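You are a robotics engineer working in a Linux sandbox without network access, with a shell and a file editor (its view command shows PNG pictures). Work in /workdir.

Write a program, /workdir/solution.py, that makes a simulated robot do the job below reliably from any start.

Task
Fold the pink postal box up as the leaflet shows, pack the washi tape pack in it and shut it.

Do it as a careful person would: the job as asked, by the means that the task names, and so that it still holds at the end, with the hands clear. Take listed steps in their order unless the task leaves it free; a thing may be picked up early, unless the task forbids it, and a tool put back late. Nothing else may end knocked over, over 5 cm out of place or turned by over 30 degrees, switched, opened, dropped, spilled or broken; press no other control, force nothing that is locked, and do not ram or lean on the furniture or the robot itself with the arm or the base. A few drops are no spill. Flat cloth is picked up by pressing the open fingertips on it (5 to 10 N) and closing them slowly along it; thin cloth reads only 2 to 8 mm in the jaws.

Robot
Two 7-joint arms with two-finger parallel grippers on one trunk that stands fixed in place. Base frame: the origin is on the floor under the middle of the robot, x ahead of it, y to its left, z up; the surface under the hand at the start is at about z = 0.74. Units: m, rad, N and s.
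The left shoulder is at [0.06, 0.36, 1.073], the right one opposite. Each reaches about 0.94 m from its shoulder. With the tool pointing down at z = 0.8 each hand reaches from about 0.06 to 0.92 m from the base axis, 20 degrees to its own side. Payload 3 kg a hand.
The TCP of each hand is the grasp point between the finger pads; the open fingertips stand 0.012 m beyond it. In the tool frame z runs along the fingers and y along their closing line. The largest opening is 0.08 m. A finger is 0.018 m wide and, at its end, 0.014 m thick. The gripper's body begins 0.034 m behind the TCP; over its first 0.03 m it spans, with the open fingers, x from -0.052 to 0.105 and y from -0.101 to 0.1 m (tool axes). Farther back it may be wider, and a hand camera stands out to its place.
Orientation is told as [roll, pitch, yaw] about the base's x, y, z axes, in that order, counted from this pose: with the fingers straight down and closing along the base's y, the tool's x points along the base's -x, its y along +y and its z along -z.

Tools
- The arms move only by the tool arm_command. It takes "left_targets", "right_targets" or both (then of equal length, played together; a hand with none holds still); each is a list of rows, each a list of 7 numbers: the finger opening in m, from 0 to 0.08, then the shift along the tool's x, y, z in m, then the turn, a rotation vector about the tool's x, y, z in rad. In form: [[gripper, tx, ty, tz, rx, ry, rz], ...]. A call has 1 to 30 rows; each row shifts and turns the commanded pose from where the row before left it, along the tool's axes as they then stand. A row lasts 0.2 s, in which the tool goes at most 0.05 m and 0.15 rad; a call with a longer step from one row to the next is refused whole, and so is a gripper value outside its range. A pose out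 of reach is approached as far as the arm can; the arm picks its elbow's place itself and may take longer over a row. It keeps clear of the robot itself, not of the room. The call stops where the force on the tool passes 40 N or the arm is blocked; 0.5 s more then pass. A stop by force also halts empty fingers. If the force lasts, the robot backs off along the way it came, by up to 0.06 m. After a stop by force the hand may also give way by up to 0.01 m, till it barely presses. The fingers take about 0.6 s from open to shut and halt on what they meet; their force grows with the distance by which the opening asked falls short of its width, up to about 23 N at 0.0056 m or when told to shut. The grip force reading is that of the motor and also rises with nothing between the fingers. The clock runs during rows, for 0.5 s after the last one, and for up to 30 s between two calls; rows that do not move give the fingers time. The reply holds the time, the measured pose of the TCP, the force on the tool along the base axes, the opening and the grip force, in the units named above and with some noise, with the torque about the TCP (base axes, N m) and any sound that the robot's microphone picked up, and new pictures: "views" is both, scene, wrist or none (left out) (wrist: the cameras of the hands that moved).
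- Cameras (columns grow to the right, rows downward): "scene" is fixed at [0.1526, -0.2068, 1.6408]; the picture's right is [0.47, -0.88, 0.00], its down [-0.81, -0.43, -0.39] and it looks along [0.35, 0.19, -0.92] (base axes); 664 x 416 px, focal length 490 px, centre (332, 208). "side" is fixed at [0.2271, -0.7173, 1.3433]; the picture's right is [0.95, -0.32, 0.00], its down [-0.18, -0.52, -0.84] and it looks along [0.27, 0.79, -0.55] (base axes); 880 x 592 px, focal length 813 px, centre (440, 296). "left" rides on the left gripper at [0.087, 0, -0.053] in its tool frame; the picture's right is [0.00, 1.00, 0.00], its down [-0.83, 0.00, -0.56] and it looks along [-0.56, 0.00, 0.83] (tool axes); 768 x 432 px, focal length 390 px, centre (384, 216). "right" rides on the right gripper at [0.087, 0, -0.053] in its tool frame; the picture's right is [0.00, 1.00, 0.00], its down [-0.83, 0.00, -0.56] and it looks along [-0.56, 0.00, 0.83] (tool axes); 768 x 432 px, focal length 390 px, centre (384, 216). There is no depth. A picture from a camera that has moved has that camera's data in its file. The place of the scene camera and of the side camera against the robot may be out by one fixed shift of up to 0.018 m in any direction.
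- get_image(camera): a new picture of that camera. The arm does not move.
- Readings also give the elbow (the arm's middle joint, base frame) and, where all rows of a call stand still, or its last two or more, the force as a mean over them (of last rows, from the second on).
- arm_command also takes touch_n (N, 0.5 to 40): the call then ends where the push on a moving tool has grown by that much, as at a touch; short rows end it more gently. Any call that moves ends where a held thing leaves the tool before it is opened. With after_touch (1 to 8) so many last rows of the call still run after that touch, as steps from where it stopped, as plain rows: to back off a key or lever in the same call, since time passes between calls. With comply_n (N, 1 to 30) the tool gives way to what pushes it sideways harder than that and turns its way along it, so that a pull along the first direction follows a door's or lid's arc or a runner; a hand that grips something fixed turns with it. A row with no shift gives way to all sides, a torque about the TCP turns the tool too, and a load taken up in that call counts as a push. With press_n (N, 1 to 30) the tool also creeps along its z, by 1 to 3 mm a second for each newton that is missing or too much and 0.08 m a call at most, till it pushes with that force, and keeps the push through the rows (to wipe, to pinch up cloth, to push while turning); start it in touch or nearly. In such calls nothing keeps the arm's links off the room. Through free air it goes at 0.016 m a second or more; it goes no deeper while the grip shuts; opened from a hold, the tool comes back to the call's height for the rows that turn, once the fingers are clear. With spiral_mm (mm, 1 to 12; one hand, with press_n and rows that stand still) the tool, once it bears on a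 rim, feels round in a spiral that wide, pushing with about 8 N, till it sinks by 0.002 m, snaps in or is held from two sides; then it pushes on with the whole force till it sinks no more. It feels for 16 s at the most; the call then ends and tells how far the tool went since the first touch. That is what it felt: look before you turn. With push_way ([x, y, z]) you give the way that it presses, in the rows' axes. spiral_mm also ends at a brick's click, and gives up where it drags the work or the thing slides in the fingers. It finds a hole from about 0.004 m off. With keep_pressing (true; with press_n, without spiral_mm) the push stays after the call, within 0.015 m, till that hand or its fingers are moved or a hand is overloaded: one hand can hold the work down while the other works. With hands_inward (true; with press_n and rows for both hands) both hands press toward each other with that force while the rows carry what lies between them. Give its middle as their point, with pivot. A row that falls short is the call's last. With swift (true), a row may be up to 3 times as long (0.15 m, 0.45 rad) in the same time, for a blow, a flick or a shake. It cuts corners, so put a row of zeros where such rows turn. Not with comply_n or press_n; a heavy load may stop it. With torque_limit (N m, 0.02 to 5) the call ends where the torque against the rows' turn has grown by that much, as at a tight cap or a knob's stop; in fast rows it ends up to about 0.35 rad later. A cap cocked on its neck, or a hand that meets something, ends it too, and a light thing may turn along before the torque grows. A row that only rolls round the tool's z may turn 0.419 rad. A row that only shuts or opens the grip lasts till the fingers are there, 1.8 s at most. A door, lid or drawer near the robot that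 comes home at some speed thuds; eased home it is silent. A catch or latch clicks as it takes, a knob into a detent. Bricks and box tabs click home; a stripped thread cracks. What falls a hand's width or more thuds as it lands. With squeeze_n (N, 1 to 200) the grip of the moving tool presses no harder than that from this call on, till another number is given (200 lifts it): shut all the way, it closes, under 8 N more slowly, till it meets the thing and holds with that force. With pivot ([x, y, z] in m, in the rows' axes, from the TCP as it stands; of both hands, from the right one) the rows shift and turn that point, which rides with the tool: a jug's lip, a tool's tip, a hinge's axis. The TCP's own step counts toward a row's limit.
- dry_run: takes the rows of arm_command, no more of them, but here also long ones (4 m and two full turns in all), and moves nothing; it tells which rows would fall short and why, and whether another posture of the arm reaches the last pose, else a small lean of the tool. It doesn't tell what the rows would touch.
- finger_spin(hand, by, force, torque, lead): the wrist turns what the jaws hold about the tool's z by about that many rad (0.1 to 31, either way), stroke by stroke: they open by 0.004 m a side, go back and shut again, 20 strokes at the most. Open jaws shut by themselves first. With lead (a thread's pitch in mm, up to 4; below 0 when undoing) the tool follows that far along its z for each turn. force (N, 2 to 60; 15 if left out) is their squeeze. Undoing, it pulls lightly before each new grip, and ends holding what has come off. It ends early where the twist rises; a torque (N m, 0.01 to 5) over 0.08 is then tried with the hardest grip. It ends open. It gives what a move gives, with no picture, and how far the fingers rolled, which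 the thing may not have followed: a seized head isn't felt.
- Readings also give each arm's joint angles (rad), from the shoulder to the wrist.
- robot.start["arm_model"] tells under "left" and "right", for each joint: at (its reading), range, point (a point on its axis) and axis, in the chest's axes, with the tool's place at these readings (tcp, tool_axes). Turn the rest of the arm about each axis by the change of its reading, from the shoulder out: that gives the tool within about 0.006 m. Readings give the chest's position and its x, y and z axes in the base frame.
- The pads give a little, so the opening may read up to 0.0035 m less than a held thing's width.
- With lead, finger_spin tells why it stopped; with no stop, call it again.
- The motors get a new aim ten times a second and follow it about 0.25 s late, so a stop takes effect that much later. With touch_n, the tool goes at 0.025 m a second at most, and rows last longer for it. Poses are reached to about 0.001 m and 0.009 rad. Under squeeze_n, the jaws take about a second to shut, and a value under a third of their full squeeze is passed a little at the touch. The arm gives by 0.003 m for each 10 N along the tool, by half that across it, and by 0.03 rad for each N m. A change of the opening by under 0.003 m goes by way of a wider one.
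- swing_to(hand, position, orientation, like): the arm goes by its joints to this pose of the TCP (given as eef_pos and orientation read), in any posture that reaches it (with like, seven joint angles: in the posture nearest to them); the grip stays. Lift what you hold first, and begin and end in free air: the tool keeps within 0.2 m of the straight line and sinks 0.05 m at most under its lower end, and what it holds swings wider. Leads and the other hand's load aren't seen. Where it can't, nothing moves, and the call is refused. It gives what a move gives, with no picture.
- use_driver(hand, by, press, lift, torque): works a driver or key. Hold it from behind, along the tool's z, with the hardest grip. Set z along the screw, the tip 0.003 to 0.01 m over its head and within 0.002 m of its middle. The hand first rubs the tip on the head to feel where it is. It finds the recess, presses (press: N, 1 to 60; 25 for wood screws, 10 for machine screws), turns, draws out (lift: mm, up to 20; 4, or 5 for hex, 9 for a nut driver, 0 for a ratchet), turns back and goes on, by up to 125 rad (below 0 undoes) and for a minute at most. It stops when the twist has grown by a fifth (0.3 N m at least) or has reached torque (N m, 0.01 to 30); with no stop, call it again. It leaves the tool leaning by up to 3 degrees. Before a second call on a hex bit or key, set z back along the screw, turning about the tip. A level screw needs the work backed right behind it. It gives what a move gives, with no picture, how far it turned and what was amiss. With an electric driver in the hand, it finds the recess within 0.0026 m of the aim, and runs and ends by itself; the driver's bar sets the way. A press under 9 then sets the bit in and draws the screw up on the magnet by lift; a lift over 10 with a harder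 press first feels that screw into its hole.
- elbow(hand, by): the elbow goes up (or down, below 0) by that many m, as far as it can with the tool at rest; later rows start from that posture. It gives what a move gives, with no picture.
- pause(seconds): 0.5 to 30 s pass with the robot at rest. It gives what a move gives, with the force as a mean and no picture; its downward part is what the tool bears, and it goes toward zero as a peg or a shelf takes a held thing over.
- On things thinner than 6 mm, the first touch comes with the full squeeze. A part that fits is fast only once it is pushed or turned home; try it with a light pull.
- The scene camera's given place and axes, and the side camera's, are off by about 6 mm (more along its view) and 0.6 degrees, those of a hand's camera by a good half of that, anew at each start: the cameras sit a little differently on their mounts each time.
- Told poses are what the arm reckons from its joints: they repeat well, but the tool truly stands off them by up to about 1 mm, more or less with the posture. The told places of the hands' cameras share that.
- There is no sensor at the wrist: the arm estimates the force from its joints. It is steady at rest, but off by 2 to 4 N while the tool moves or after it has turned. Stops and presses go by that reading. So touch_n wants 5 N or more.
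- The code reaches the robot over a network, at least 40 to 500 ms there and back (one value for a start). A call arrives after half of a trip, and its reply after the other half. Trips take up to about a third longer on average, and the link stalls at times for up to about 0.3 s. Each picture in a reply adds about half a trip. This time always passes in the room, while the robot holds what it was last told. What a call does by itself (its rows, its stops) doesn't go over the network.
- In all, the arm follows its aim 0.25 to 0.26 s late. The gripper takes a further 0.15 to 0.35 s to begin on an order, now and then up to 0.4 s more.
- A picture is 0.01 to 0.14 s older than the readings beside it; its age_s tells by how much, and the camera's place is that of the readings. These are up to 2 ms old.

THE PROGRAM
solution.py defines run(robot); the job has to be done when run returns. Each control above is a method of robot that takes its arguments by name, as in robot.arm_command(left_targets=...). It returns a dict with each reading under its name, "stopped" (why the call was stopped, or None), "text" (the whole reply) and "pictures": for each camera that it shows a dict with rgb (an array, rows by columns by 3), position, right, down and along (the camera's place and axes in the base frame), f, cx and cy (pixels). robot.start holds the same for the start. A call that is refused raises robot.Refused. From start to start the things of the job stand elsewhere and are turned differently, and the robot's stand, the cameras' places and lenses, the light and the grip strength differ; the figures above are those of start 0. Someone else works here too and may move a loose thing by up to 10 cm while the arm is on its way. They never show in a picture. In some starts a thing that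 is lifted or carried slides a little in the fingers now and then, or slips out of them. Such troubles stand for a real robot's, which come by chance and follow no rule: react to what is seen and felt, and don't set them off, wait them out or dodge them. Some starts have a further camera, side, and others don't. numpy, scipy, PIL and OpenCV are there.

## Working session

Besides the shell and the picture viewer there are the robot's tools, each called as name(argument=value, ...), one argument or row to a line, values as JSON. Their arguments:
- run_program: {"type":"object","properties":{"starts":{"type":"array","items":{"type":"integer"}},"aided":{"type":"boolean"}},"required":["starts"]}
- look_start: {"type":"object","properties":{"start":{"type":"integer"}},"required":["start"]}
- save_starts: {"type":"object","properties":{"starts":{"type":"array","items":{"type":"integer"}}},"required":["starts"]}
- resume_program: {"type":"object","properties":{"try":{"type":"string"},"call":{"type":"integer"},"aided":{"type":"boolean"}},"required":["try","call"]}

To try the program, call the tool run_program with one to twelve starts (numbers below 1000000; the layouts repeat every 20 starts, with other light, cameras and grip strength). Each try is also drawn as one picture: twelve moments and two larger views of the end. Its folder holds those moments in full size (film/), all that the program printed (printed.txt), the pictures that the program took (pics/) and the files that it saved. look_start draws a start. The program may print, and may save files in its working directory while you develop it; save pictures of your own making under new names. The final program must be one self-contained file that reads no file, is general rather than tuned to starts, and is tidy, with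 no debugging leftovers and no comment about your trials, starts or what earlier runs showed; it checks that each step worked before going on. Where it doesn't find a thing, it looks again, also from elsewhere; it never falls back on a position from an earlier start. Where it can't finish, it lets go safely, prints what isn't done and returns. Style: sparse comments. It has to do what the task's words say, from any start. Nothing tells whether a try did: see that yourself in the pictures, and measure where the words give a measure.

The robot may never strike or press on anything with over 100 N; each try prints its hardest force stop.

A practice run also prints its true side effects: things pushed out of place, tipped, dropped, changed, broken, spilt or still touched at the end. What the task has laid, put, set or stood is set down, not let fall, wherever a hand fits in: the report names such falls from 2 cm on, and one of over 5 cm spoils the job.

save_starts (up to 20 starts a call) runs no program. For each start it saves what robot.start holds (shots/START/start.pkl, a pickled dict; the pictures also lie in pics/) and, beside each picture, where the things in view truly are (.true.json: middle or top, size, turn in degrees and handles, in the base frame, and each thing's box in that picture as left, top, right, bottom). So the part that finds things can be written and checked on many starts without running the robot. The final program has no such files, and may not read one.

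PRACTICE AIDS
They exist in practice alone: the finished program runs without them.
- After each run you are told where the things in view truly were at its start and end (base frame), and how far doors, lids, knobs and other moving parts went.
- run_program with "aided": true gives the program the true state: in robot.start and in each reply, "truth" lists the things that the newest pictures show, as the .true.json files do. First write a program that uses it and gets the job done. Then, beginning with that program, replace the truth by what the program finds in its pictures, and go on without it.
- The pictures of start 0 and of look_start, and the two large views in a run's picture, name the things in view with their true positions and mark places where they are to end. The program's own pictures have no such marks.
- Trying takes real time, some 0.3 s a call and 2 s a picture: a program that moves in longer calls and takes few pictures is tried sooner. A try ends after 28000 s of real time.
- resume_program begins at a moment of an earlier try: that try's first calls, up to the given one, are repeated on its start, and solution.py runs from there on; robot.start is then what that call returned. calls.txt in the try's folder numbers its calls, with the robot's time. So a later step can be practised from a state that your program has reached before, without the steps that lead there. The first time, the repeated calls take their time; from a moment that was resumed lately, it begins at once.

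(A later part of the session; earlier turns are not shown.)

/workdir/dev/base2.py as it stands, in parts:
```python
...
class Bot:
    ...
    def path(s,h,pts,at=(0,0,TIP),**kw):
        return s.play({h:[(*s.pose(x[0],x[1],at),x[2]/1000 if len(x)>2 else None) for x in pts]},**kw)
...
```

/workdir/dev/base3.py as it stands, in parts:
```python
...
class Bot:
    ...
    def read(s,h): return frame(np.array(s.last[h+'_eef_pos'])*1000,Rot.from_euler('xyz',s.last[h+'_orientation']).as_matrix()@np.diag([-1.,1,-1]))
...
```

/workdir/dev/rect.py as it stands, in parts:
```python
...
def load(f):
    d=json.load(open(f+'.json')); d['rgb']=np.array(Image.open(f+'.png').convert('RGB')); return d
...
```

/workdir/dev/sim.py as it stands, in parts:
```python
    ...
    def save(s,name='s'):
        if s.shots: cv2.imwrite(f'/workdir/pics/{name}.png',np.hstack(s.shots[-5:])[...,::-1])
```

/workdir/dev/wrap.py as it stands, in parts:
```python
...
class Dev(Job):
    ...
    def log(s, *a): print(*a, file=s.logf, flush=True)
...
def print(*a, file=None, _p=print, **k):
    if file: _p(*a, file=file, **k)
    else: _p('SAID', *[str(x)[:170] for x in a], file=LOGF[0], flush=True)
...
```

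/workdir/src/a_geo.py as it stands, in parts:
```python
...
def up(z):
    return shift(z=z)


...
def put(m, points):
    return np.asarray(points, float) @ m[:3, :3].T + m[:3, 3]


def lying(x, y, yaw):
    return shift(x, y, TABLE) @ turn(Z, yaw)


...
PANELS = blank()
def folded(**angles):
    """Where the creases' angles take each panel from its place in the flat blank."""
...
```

```bash
cd /workdir && cat dev/brief.sh dev/last.sh dev/t2.py dev/mont.py; ls runs | tail -30; ls runs/074_start8 runs/074_start8/pics | head -40
```

```text
cd /workdir; date +%T; for d in $(ls -d runs/*/ | tail -${1:-1}); do echo == $d; grep -B${2:-2} "SAID\|UNFIN\|DONE" $d/log.txt | cut -c1-260; grep STEP $d/log.txt | tail -1; grep -A12 Traceback $d/printed.txt | tail -5; done
cd /workdir; date +%T; for d in $(ls -d runs/*/ | tail -${1:-1}); do echo == $d $(ls $d/pics | grep -v json | grep -v ^000 | tr '\n' ' '); cat $d/log.txt | tail -${2:-200}; done
import os,sys,time; sys.path[:0]=['/workdir','/workdir/dev']
from sim import *
import solution
LAY={0:(399,-103,-75,577,136,153,275,225),1:(486,-123,-97,450,88,9,325,125),3:(494,-13,102,733,68,-172,325,125),5:(348,-98,-78,541,52,-25,225,125),7:(362,55,-87,508,138,-86,225,225),8:(379,-90,-134,532,106,148,225,195),11:(471,-323,-41,499,-21,53,325,75),14:(446,14,-112,532,226,-5,325,275),16:(359,-101,-94,578,98,55,275,175),18:(684,-105,162,702,75,-124,525,175)}
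n=int(sys.argv[1]); a=LAY[n]; os.makedirs(f'/tmp/w{n}',exist_ok=True); os.chdir(f'/tmp/w{n}')
s=Sim(box=a[:3],pack=(*a[3:6],12),xf=a[6],yl=a[7],start=n,k=140,fmu=.7)
t=time.time(); solution.run(s); s.save(); print(time.time()-t)
import sys
from PIL import Image, ImageDraw
def mont(files,out,cols=2,rot=False,scale=1.0):
    ims=[Image.open(f).convert('RGB') for f in files]
    ims=[im.rotate(180) if rot and ('left' in f or 'right' in f) else im for im,f in zip(ims,files)]
    ims=[im.resize((int(im.width*scale),int(im.height*scale))) for im in ims]
    w=max(i.width for i in ims);h=max(i.height for i in ims)
    W=Image.new('RGB',(w*cols,h*((len(ims)+cols-1)//cols)))
    for i,im in enumerate(ims):
        ImageDraw.Draw(im).text((3,3),files[i].split('/')[-1],fill=(255,255,0))
        W.paste(im,((i%cols)*w,(i//cols)*h))
    W.save(out)
if __name__=='__main__':
    mont(sys.argv[4:],'/workdir/pics/'+sys.argv[1]+'.png',int(sys.argv[2]),True,float(sys.argv[3]))
058_start16
059_start16
060_start16
061_start16
062_start0
062_start11
062_start14
062_start5
063_start11
064_start0
064_start11
064_start5
065_start0
065_start11
065_start5
066_start0
067_start0
068_start0
069_start0
070_start0
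071_start11
071_start17
071_start18
071_start3
071_start8
072_start11
073_start0
074_start18
074_start8
075_start18
runs/074_start8:
calls.txt
film
film.png
log.txt
looks.pkl
pics
printed.txt
solution.py
state0.pkl
state101.pkl
state125.pkl
state145.pkl
state15.pkl
state155.pkl
state178.pkl
state188.pkl
state208.pkl
state240.pkl
state255.pkl
state27.pkl
state283.pkl
state303.pkl
state339.pkl

runs/074_start8/pics:
000_left.json
000_left.png
000_right.json
000_right.png
000_scene.json
000_scene.png
000_side.json
000_side.png
003_scene.json
003_scene.png
004_scene.json
004_scene.png
008_scene.json
008_scene.png
```

```bash
cd /workdir && python - <<'E'
import pickle,numpy as np
L=pickle.load(open('runs/074_start8/looks.pkl','rb'))
for l in L: print(l['n'],l['step'],{c:p['n'] for c,p in l['shots'].items()},l['find'])
print(L[0]['shots']['scene'].keys()); print(L[0]['reply'].keys())
for k,v in L[3]['T'].items(): print(k,v)
E
python dev/mont.py m1 2 0.9 runs/074_start8/pics/{003_scene,008_scene,009_left,010_right,013_left,014_right}.png 2>&1 | tail -1
```

```text
3 finding the box {'scene': 3} []
4 finding the box {'scene': 4} ['pack']
9 finding the box {'scene': 7, 'left': 8, 'right': 9} []
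14 finding the box {'scene': 12, 'left': 13, 'right': 14} []
19 moving the pack aside {'scene': 18, 'left': 19} ['pack']
27 moving the pack aside {'scene': 26, 'left': 27} ['pack']
32 folding the front wall {'scene': 30, 'left': 31, 'right': 32} []
39 folding the front wall {'scene': 37, 'left': 38, 'right': 39} []
58 folding the front wall {'scene': 56, 'left': 57, 'right': 58} []
65 folding the front wall {'scene': 63, 'left': 64, 'right': 65} []
79 folding the front wall {'scene': 77, 'left': 78, 'right': 79} []
84 folding the front wall {'scene': 82, 'left': 83, 'right': 84} []
88 folding the front wall {'scene': 87, 'left': 88} []
101 folding the front wall {'scene': 99, 'left': 100, 'right': 101} ['front']
105 folding the back wall {'scene': 103, 'left': 104, 'right': 105} []
110 folding the back wall {'scene': 109, 'right': 110} []
125 folding the back wall {'scene': 124, 'right': 125} ['back', 'lid']
131 folding the right back ear in {'scene': 129, 'left': 130, 'right': 131} []
137 folding the right back ear in {'scene': 136, 'right': 137} []
145 folding the right back ear in {'scene': 144, 'right': 145} ['right back ear']
147 folding the right front ear in {'scene': 146, 'right': 147} []
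155 folding the right front ear in {'scene': 154, 'right': 155} ['right front ear']
160 folding the left back ear in {'scene': 159, 'left': 160} ['pack']
164 folding the left back ear in {'scene': 162, 'left': 163, 'right': 164} []
170 folding the left back ear in {'scene': 169, 'left': 170} []
178 folding the left back ear in {'scene': 177, 'left': 178} ['left back ear']
180 folding the left front ear in {'scene': 179, 'left': 180} []
188 folding the left front ear in {'scene': 187, 'left': 188} ['left front ear']
190 locking the left side wall {'scene': 189, 'left': 190} []
208 locking the left side wall {'scene': 207, 'left': 208} []
215 locking the right side wall {'scene': 213, 'left': 214, 'right': 215} []
221 locking the right side wall {'scene': 220, 'right': 221} []
240 locking the right side wall {'scene': 239, 'right': 240} []
242 folding the right lid wing {'scene': 241, 'right': 242} []
255 folding the right lid wing {'scene': 254, 'right': 255} ['right wing', 'lid']
260 folding the left lid wing {'scene': 259, 'left': 260} ['pack']
264 folding the left lid wing {'scene': 262, 'left': 263, 'right': 264} []
270 folding the left lid wing {'scene': 269, 'left': 270} []
283 folding the left lid wing {'scene': 282, 'left': 283} ['left wing', 'lid']
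285 packing the washi tape {'scene': 284, 'left': 285} ['pack']
292 packing the washi tape {'scene': 291, 'left': 292} ['pack']
297 packing the washi tape {'scene': 296, 'right': 297} []
303 packing the washi tape {'scene': 302, 'left': 303} ['pack']
308 folding the tuck flap {'scene': 306, 'left': 307, 'right': 308} []
314 folding the tuck flap {'scene': 313, 'left': 314} []
339 folding the tuck flap {'scene': 337, 'left': 338, 'right': 339} []
343 shutting the lid {'scene': 342, 'left': 343} ['lid', 'tuck']
356 shutting the lid {'scene': 354, 'left': 355, 'right': 356} ['lid']
dict_keys(['position', 'right', 'down', 'along', 'f', 'cx', 'cy', 'age_s', 'n'])
dict_keys(['stopped', 'text', 't', 'left_eef_pos', 'left_orientation', 'left_force', 'left_torque', 'left_grip_width', 'left_finger_force', 'left_joint angles', 'left_elbow', 'right_eef_pos', 'right_orientation', 'right_force', 'right_torque', 'right_grip_width', 'right_finger_force', 'right_joint angles', 'right_elbow', 'chest position', 'chest axes'])
pink postal box {'name': 'pink postal box', 'centre': [0.379, -0.09, 0.741], 'size': [0.181, 0.107, 0.002], 'yaw': -134.0, 'tilt': 0, 'foot_top_z': [0.74, 0.742]}
washi tape pack {'name': 'washi tape pack', 'centre': [0.532, 0.106, 0.75], 'size': [0.124, 0.044, 0.02], 'yaw': 148.0, 'tilt': 0, 'foot_top_z': [0.74, 0.76]}
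pink postal box inside {'name': 'pink postal box inside', 'top': [0.382, -0.092, 0.742], 'size': [0.142, 0.081], 'yaw': -134.0}
leaflet {'name': 'leaflet', 'centre': [0.729, -0.096, 0.873], 'size': [0.42, 0.193, 0.265], 'yaw': -89.0, 'tilt': 0, 'foot_top_z': [0.74, 1.005]}
pink postal box tuck flap {'name': 'pink postal box tuck flap', 'centre': [0.543, -0.247, 0.741], 'handles': [[0.553, -0.256, 0.741]], 'moves': 'turns', 'axis': [-0.69, -0.72, 0.0], 'pivot': [0.528, -0.232, 0.741], 'now': -0.0, 'shut_open': [90.0, 0.0]}
pink postal box lid {'name': 'pink postal box lid', 'centre': [0.491, -0.196, 0.741], 'moves': 'turns', 'axis': [-0.69, -0.72, 0.0], 'pivot': [0.453, -0.16, 0.741], 'now': -0.0, 'shut_open': [90.0, 0.0]}
pink postal box left lid wing {'name': 'pink postal box left lid wing', 'centre': [0.561, -0.125, 0.741], 'handles': [[0.58, -0.123, 0.741]], 'moves': 'turns', 'axis': [0.72, -0.69, 0.0], 'pivot': [0.547, -0.136, 0.741], 'now': 0.0, 'shut_open': [90.0, 0.0]}
pink postal box right lid wing {'name': 'pink postal box right lid wing', 'centre': [0.423, -0.27, 0.741], 'handles': [[0.421, -0.288, 0.741]], 'moves': 'turns', 'axis': [-0.72, 0.69, 0.0], 'pivot': [0.433, -0.255, 0.741], 'now': 0.0, 'shut_open': [90.0, 0.0]}
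pink postal box back wall {'name': 'pink postal box back wall', 'centre': [0.435, -0.143, 0.741], 'moves': 'turns', 'axis': [-0.69, -0.72, 0.0], 'pivot': [0.418, -0.127, 0.741], 'now': -0.0, 'shut_open': [90.0, 0.0]}
pink postal box left back ear {'name': 'pink postal box left back ear', 'centre': [0.511, -0.062, 0.741], 'handles': [[0.521, -0.046, 0.741]], 'moves': 'turns', 'axis': [0.72, -0.69, 0.0], 'pivot': [0.497, -0.08, 0.741], 'now': 0.0, 'shut_open': [90.0, 0.0]}
letter peg {'name': 'letter peg', 'centre': [0.48, -0.5, 0.767], 'size': [0.016, 0.016, 0.042], 'yaw': -90.0, 'tilt': 0, 'foot_top_z': [0.746, 0.788]}
pink postal box right back ear {'name': 'pink postal box right back ear', 'centre': [0.357, -0.223, 0.741], 'handles': [[0.342, -0.233, 0.741]], 'moves': 'turns', 'axis': [-0.72, 0.69, 0.0], 'pivot': [0.375, -0.207, 0.741], 'now': 0.0, 'shut_open': [90.0, 0.0]}
pink postal box left inner wall {'name': 'pink postal box left inner wall', 'centre': [0.495, 0.031, 0.741], 'handles': [[0.506, 0.042, 0.741]], 'moves': 'turns', 'axis': [0.72, -0.69, 0.0], 'pivot': [0.479, 0.014, 0.741], 'now': 0.0, 'shut_open': [90.0, 0.0]}
pink postal box left wall top {'name': 'pink postal box left wall top', 'centre': [0.477, 0.012, 0.741], 'moves': 'turns', 'axis': [0.72, -0.69, 0.0], 'pivot': [0.475, 0.011, 0.741], 'now': 0.0, 'shut_open': [90.0, 0.0]}
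pink postal box left front ear {'name': 'pink postal box left front ear', 'centre': [0.402, 0.043, 0.741], 'handles': [[0.417, 0.054, 0.741]], 'moves': 'turns', 'axis': [0.72, -0.69, 0.0], 'pivot': [0.384, 0.028, 0.741], 'now': -0.0, 'shut_open': [90.0, 0.0]}
pink postal box left outer wall {'name': 'pink postal box left outer wall', 'centre': [0.459, -0.007, 0.741], 'moves': 'turns', 'axis': [0.72, -0.69, 0.0], 'pivot': [0.442, -0.024, 0.741], 'now': -0.0, 'shut_open': [90.0, 0.0]}
letter rack {'name': 'letter rack', 'centre': [0.425, -0.5, 0.75], 'size': [0.056, 0.16, 0.02], 'yaw': -90.0, 'tilt': 0, 'foot_top_z': [0.74, 0.76]}
pink postal box right inner wall {'name': 'pink postal box right inner wall', 'centre': [0.264, -0.21, 0.741], 'handles': [[0.253, -0.222, 0.741]], 'moves': 'turns', 'axis': [-0.72, 0.69, 0.0], 'pivot': [0.28, -0.193, 0.741], 'now': 0.0, 'shut_open': [90.0, 0.0]}
pink postal box right wall top {'name': 'pink postal box right wall top', 'centre': [0.282, -0.192, 0.741], 'moves': 'turns', 'axis': [-0.72, 0.69, 0.0], 'pivot': [0.283, -0.19, 0.741], 'now': 0.0, 'shut_open': [90.0, 0.0]}
pink postal box right outer wall {'name': 'pink postal box right outer wall', 'centre': [0.3, -0.173, 0.741], 'moves': 'turns', 'axis': [-0.72, 0.69, 0.0], 'pivot': [0.317, -0.155, 0.741], 'now': -0.0, 'shut_open': [90.0, 0.0]}
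peg holder {'name': 'peg holder', 'centre': [0.425, -0.685, 0.758], 'size': [0.158, 0.027, 0.02], 'yaw': -90.0, 'tilt': 0, 'foot_top_z': [0.748, 0.768]}
pink postal box right front ear {'name': 'pink postal box right front ear', 'centre': [0.248, -0.118, 0.741], 'handles': [[0.238, -0.134, 0.741]], 'moves': 'turns', 'axis': [-0.72, 0.69, 0.0], 'pivot': [0.262, -0.1, 0.741], 'now': -0.0, 'shut_open': [90.0, 0.0]}
pink postal box front wall {'name': 'pink postal box front wall', 'centre': [0.324, -0.036, 0.741], 'moves': 'turns', 'axis': [0.69, 0.72, 0.0], 'pivot': [0.341, -0.053, 0.741], 'now': 0.0, 'shut_open': [90.0, 0.0]}
FileNotFoundError: [Errno 2] No such file or directory: 'runs/074_start8/pics/013_left.png'
```

```bash
cd /workdir && cat > dev/lk.py <<'E'
"""helpers to replay looks"""
import pickle,sys,os,cv2,numpy as np
sys.path[:0]=['/workdir','/workdir/src']
from a_geo import *
def load(run):
    Ls=pickle.load(open(f'/workdir/runs/{run}/looks.pkl','rb'))
    for l in Ls: l['run']=run
    return Ls
def pics(l):
    return {c:dict(p,rgb=cv2.imread(f"/workdir/runs/{l['run']}/pics/{p['n']:03d}_{c}.png")[...,::-1].copy()) for c,p in l['shots'].items()}
def proj(p,pts):
    d=(np.asarray(pts,float)-np.array(p['position'])*1000)@np.array([p['right'],p['down'],p['along']]).T
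    return d[...,:2]/d[...,2:]*p['f']+(p['cx'],p['cy'])
def tbox(l):
    b=l['T']['pink postal box']; return lying(b['centre'][0]*1000,b['centre'][1]*1000,b['yaw'])
def tpack(l):
    b=l['T']['washi tape pack']; return lying(b['centre'][0]*1000,b['centre'][1]*1000,b['yaw'])@up(b['foot_top_z'][0]*1000-740)
def draw(im,pr,box,angles,col=(0,255,0)):
    F=folded(**angles)
    for n,(_,_,_,o) in PANELS.items():
        q=pr(put(box@F[n],np.c_[o,np.ones(len(o))]))
        cv2.polylines(im,[np.round((q-.5)*16).astype(np.int32)],True,col,1,cv2.LINE_AA,4)
def sheet(ims,name,cols=2,scale=1):
    ims=[cv2.resize(i,None,fx=scale,fy=scale,interpolation=cv2.INTER_AREA) for i in ims]
    w=max(i.shape[1] for i in ims);h=max(i.shape[0] for i in ims)
    W=np.zeros((h*((len(ims)+cols-1)//cols),w*cols,3),np.uint8)
    for k,i in enumerate(ims): W[k//cols*h:k//cols*h+i.shape[0],k%cols*w:k%cols*w+i.shape[1]]=i
    cv2.imwrite(f'/workdir/pics/{name}.png',W[...,::-1])
if __name__=='__main__':
    run=sys.argv[1]; Ls=load(run); ims=[]
    for l in Ls:
        if str(l['n']) in sys.argv[4:]:
            for c,p in pics(l).items():
                im=p['rgb']
                if 'truth' in sys.argv: draw(im,lambda x:proj(p,x),tbox(l),l['true'])
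                if c!='scene': im=im[::-1,::-1].copy()
                cv2.putText(im,f"{p['n']} {c}",(4,16),0,.6,(255,255,0),2); ims.append(im)
    sheet(ims,'m1',int(sys.argv[2]),float(sys.argv[3]))
E
python dev/lk.py 074_start8 3 0.8 9 14 79
```

```text
[ WARN:0@0.323] global loadsave.cpp:275 findDecoder imread_('/workdir/runs/074_start8/pics/007_scene.png'): can't open/read file: check file path/integrity
Traceback (most recent call last):
  File "/workdir/dev/lk.py", line 33, in <module>
    for c,p in pics(l).items():
               ~~~~^^^
  File "/workdir/dev/lk.py", line 10, in pics
    return {c:dict(p,rgb=cv2.imread(f"/workdir/runs/{l['run']}/pics/{p['n']:03d}_{c}.png")[...,::-1].copy()) for c,p in l['shots'].items()}
                         ~~~~~~~~~~~~~~~~~~~~~~~~~~~~~~~~~~~~~~~~~~~~~~~~~~~~~~~~~~~~~~~~~^^^^^^^^^^
TypeError: 'NoneType' object is not subscriptable
```

View /workdir/pics/m1.png

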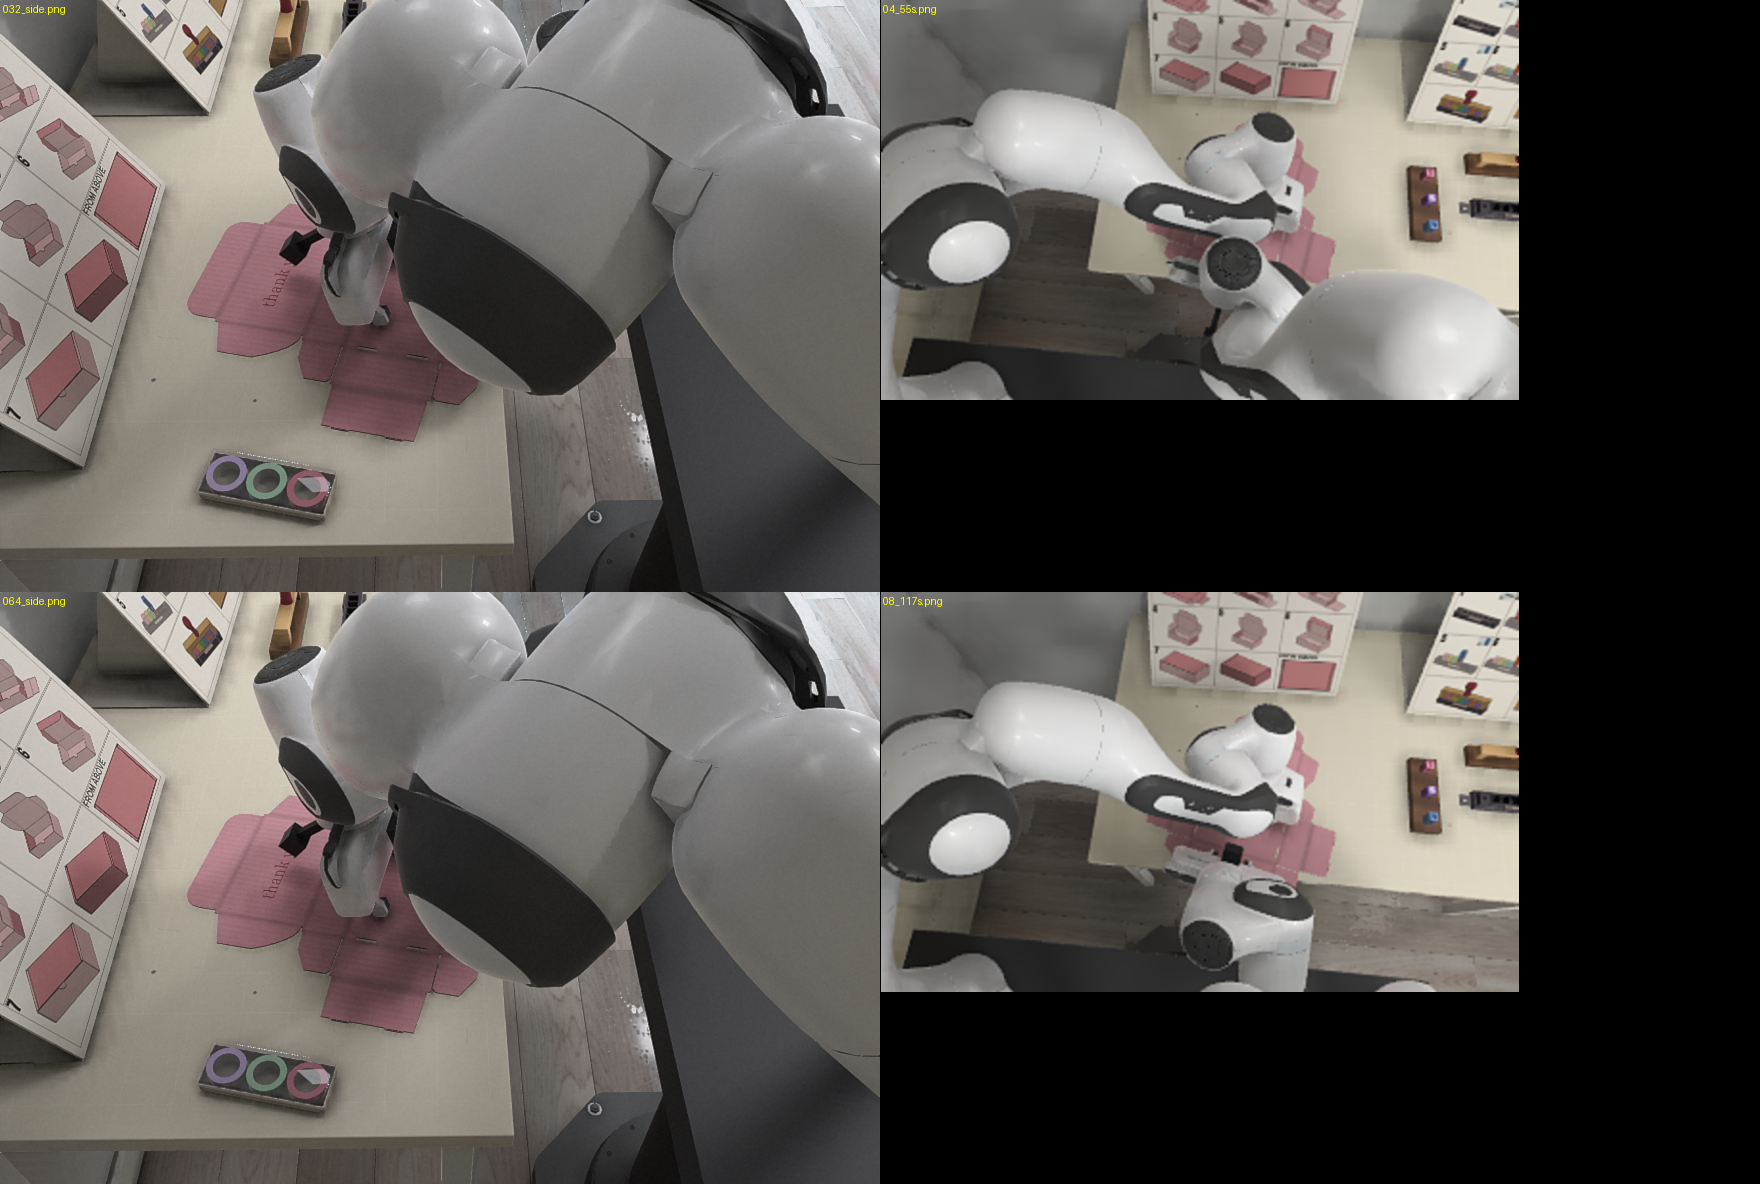

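```bash
cd /workdir && ls runs/074_start8/pics | grep png | tr '\n' ' '; head -20 runs/074_start8/calls.txt | cut -c1-100; cat runs/074_start8/pics/009_left.json; head -12 runs/074_start8/log.txt | cut -c1-150
```

```text
000_left.png 000_right.png 000_scene.png 000_side.png 003_scene.png 004_scene.png 008_scene.png 009_left.png 010_right.png 014_scene.png 015_left.png 016_right.png 021_scene.png 022_left.png 030_scene.png 031_left.png 035_scene.png 036_left.png 037_right.png 043_scene.png 044_left.png 045_right.png 068_scene.png 069_left.png 070_right.png 076_scene.png 077_left.png 078_right.png 093_scene.png 094_left.png 095_right.png 098_scene.png 099_left.png 100_right.png 103_scene.png 104_left.png 118_scene.png 119_left.png 120_right.png 122_scene.png 123_left.png 124_right.png 128_scene.png 129_right.png 145_scene.png 146_right.png 150_scene.png 151_left.png 152_right.png 157_scene.png 158_right.png 166_scene.png 167_right.png 168_scene.png 169_right.png 177_scene.png 178_right.png 182_scene.png 183_left.png 185_scene.png 186_left.png 187_right.png 192_scene.png 193_left.png 200_scene.png 201_left.png 202_scene.png 203_left.png 211_scene.png 212_left.png 213_scene.png 214_left.png 232_scene.png 233_left.png 238_scene.png 239_left.png 240_right.png 245_scene.png 246_right.png 265_scene.png 266_right.png 267_scene.png 268_right.png 281_scene.png 282_right.png 286_scene.png 287_left.png 289_scene.png 290_left.png 291_right.png 296_scene.png 297_left.png 310_scene.png 311_left.png 312_scene.png 313_left.png 319_scene.png 320_left.png 324_scene.png 325_right.png 330_scene.png 331_left.png 334_scene.png 335_left.png 336_right.png 341_scene.png 342_left.png 359_side.png 366_scene.png 367_left.png 368_right.png 371_scene.png 372_left.png 383_scene.png 384_left.png 385_right.png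 1 2.2 s swing_to
2 4.3 s swing_to
3 4.5 s get_image
4 4.8 s get_image
5 8.8 s swing_to
6 14.0 s swing_to
7 14.2 s get_image
8 14.5 s get_image
9 14.8 s get_image
10 17.8 s swing_to
11 22.6 s swing_to
12 22.8 s get_image
13 23.1 s get_image
14 23.4 s get_image
15 25.2 s swing_to
16 27.0 s arm_command
17 29.8 s swing_to
18 30.0 s get_image
19 30.3 s get_image
20 32.3 s arm_command
{"position": [0.6004, 0.0799, 1.0408], "right": [0.7656, -0.6433, 0.0002], "down": [-0.5322, -0.6333, 0.562], "along": [-0.3614, -0.4304, -0.8272], "f": 390.3, "cx": 384.0, "cy": 216.0, "age_s": 0.043}STEP finding the box 0 {'box': [0.0, 0.0, 0.0], 'edge': None, 'end': None, 'holder': None, 'locked': set()}
  1:2 survey+2 swing_to |[379 -90 1] -134/0
  2:4 survey+2 swing_to |[379 -90 1] -134/0
  5:9 survey+7 swing_to |[0 0 1] 0/0
  6:14 survey+7 swing_to |[0 0 1] 0/0
  10:18 survey+7 swing_to |[0 0 1] 0/0
  11:23 survey+7 swing_to |[0 0 1] 0/0
  15:25 survey+9 swing_to |[0 0 1] 0/0
STEP moving the pack aside 15 {'box': [379.0, -90.0, -134.0], 'edge': 225, 'end': 175, 'holder': None, 'locked': set()}
  16:27 lift_pack+5 l[13 -130 235] e[-0.1 0.2 0.1] F[-1 2 -1] g75.0 |[0 0 1] 0/0
  17:30 lift_pack+7 swing_to |[0 0 1] 0/0
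  20:32 lift_pack+11 l[-247 -25 10] e[0.6 1.0 -0.1] F[0 1 0] g75.0 |[0 0 1] 0/0
```

```bash
cd /workdir && python - <<'E'
s=open('dev/lk.py').read()
s=s.replace("""    for l in Ls: l['run']=run
""","""    files=sorted((f for f in os.listdir(f'/workdir/runs/{run}/pics') if f.endswith('.png') and not f.startswith('000') and 'side' not in f),key=lambda f:int(f.split('_')[0]))
    need=[(c,p) for l in Ls for c,p in l['shots'].items()]
    files=files[len(files)-len(need):] if len(files)>len(need)+2 else files
    for (c,p),f in zip(need,files):
        assert c in f,(run,c,f); p['file']=f'/workdir/runs/{run}/pics/{f}'
    for l in Ls: l['run']=run
""").replace('''f"/workdir/runs/{l['run']}/pics/{p['n']:03d}_{c}.png"''',"p['file']")
open('dev/lk.py','w').write(s)
E
python dev/lk.py 074_start8 3 0.75 9 14 79
```

```text
(no output)
```

View /workdir/pics/m1.png

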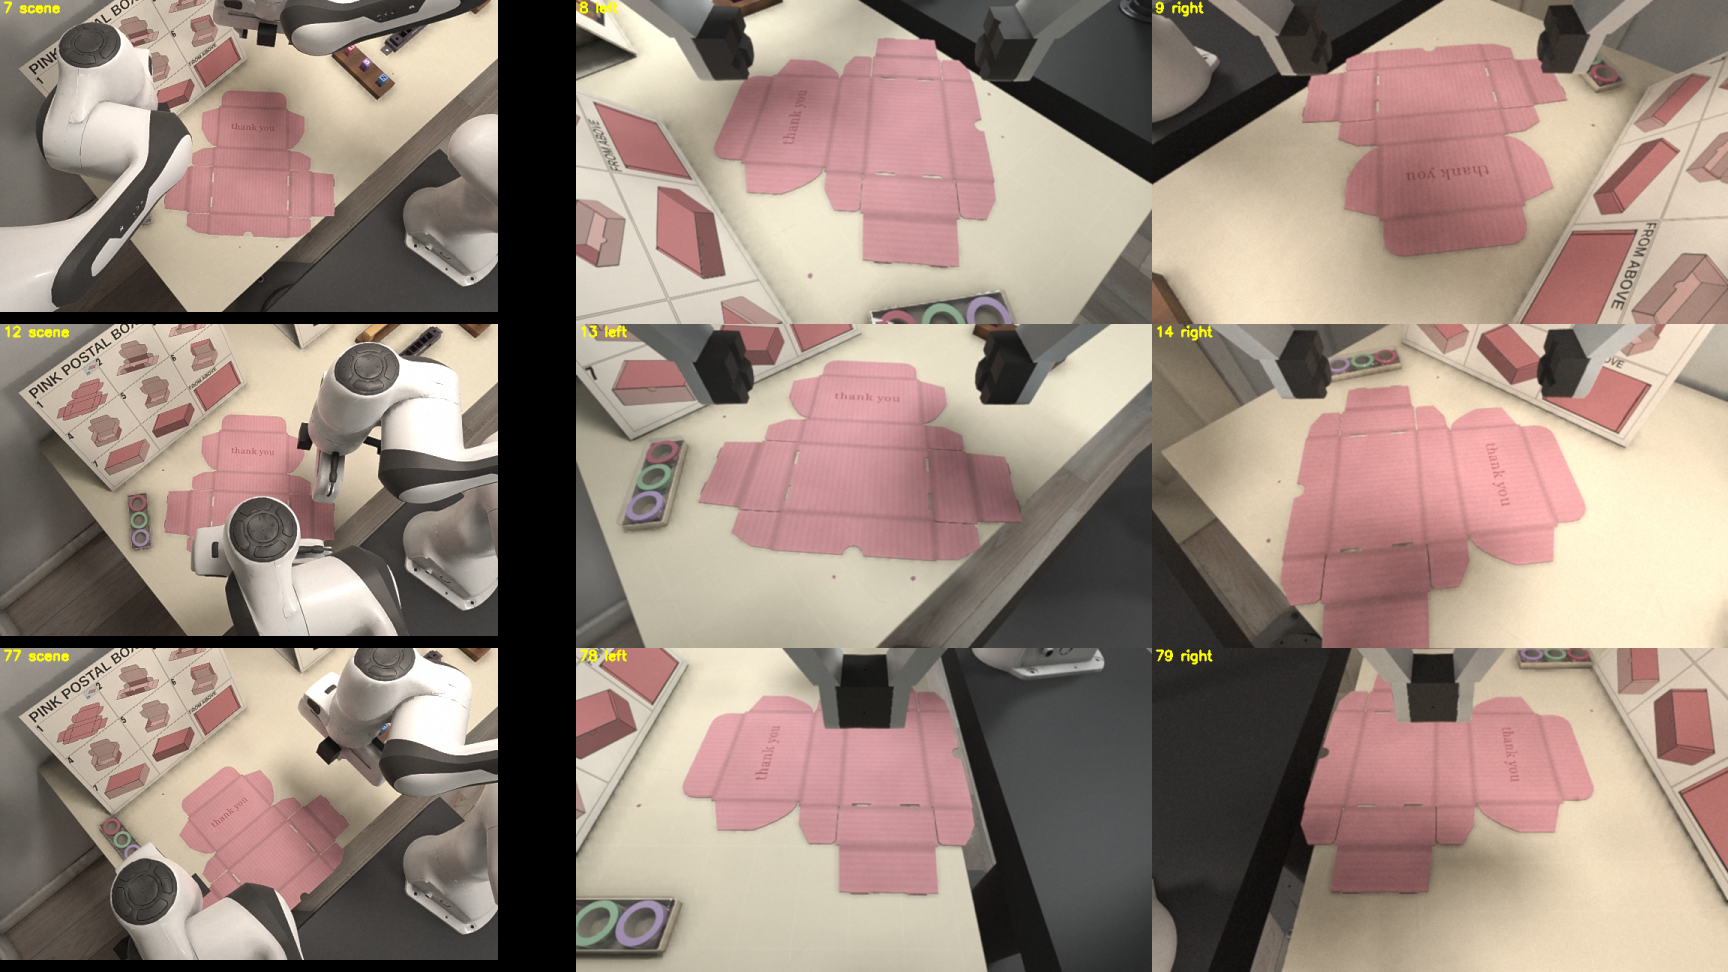

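```bash
cd /workdir && python dev/lk.py 074_start8 3 0.75 101 125 145 155 164 truth
```

```text
(no output)
```

View /workdir/pics/m1.png

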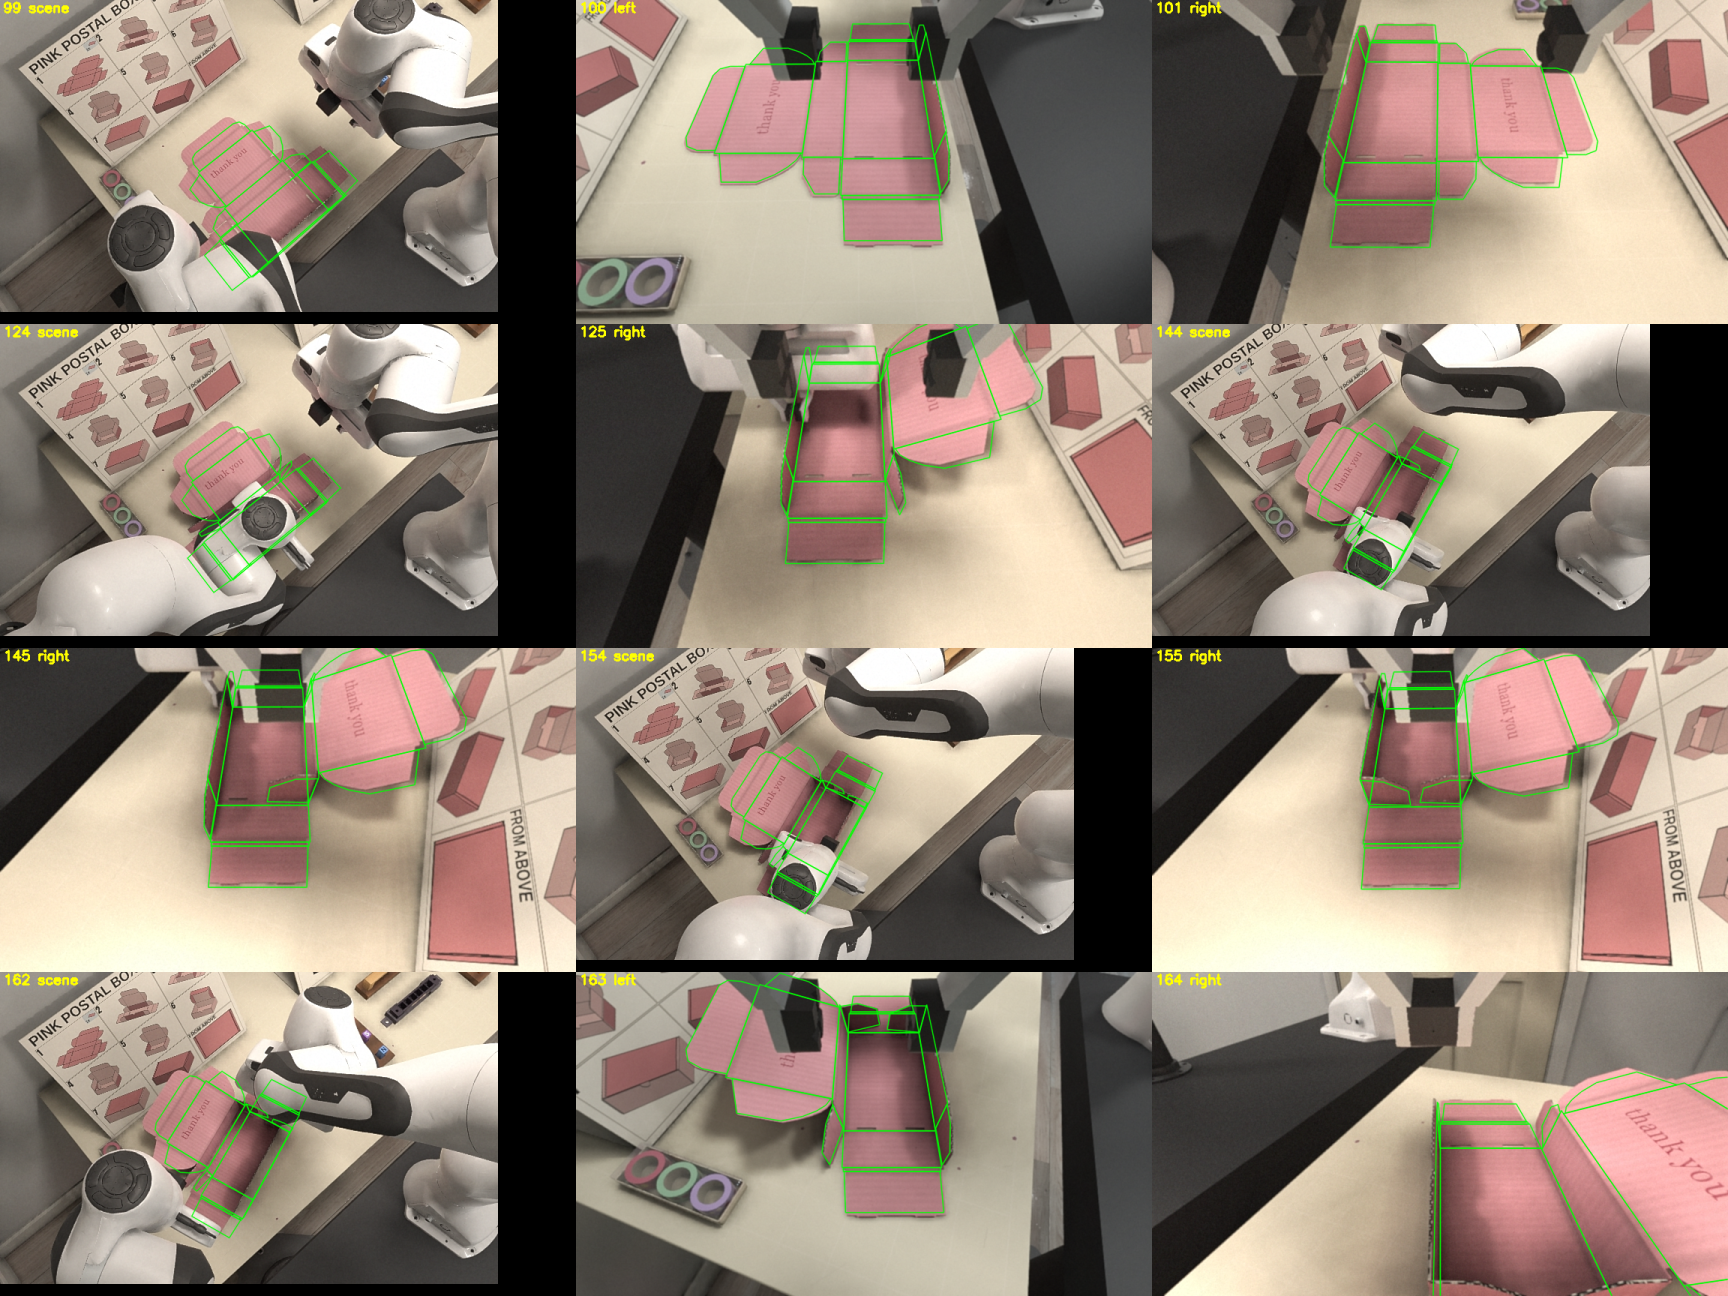

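```bash
cd /workdir && python dev/lk.py 074_start8 3 0.75 255 297 303 339 343 356 
```

```text
(no output)
```

View /workdir/pics/m1.png

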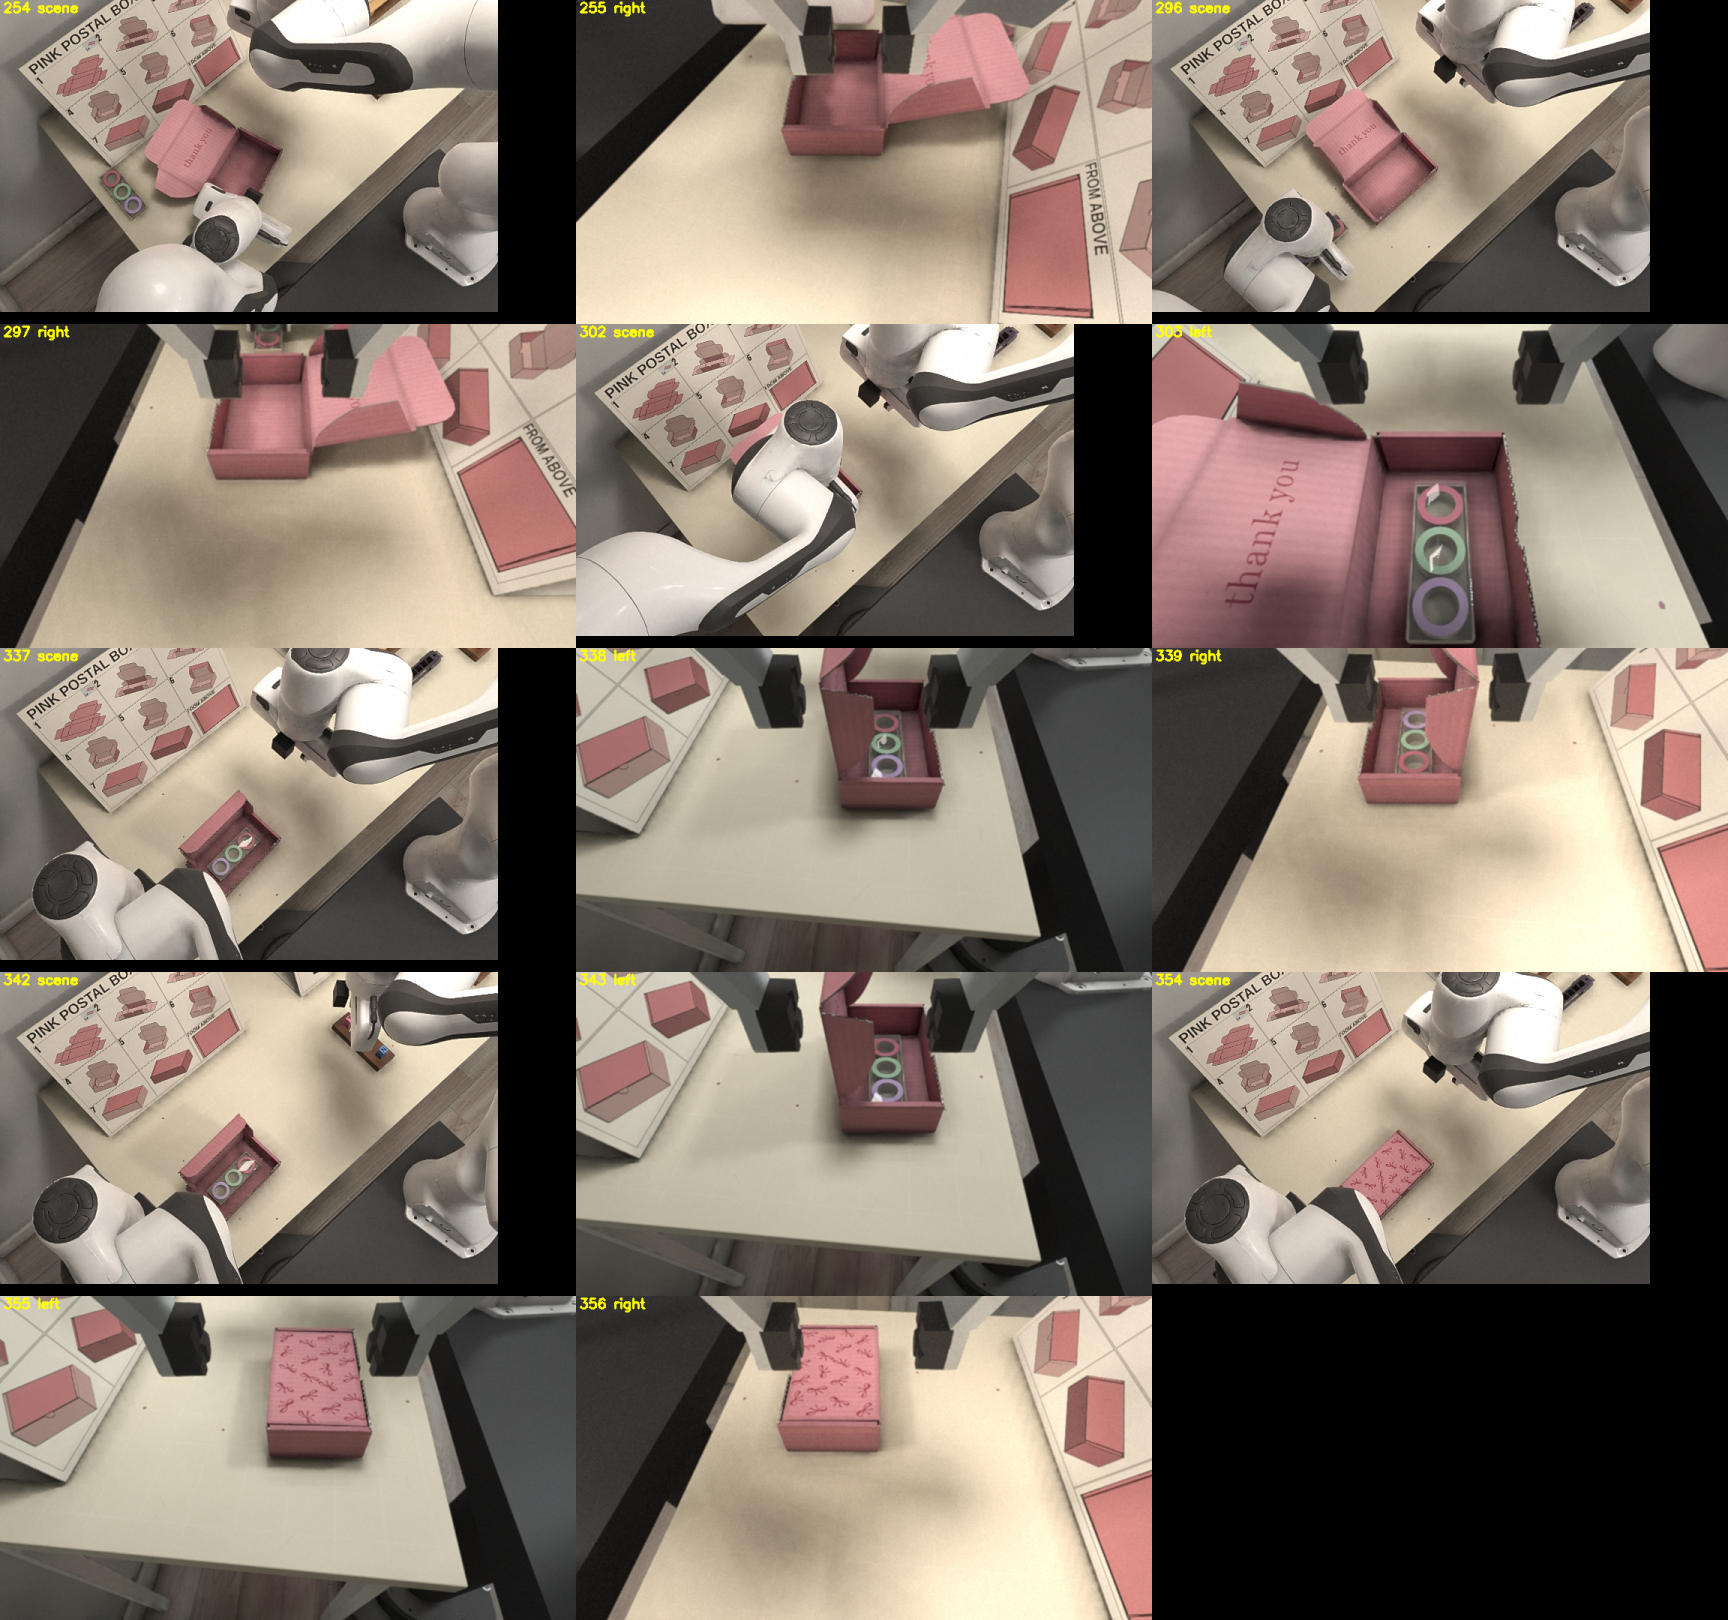

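```bash
cd /workdir && cat > /tmp/p.py <<'E'
import sys; sys.path.insert(0,'/workdir/dev')
from lk import *
ims=[]
for run,fs in (('074_start8',['right front ear','left wing']),('071_start3',['right front ear','right wing']),('071_start17',['left front ear']),('071_start11',['left front ear'])):
    for l in load(run):
        if l['find'] and l['find'][0] in fs:
            for c,p in pics(l).items():
                if c=='scene': continue
                g=np.log(cv2.GaussianBlur(p['rgb'].astype(np.float32),(0,0),.7)+8)@np.float32([1,-2,1])
                im=np.repeat(np.clip((g+.15)*320,0,255).astype(np.uint8)[...,None],3,2)
                ims+=[p['rgb'][::-1,::-1][:340,170:600].copy(),im[::-1,::-1][:340,170:600].copy()]
sheet(ims,'m1',4,1)
E
python /tmp/p.py
```

```text
(no output)
```

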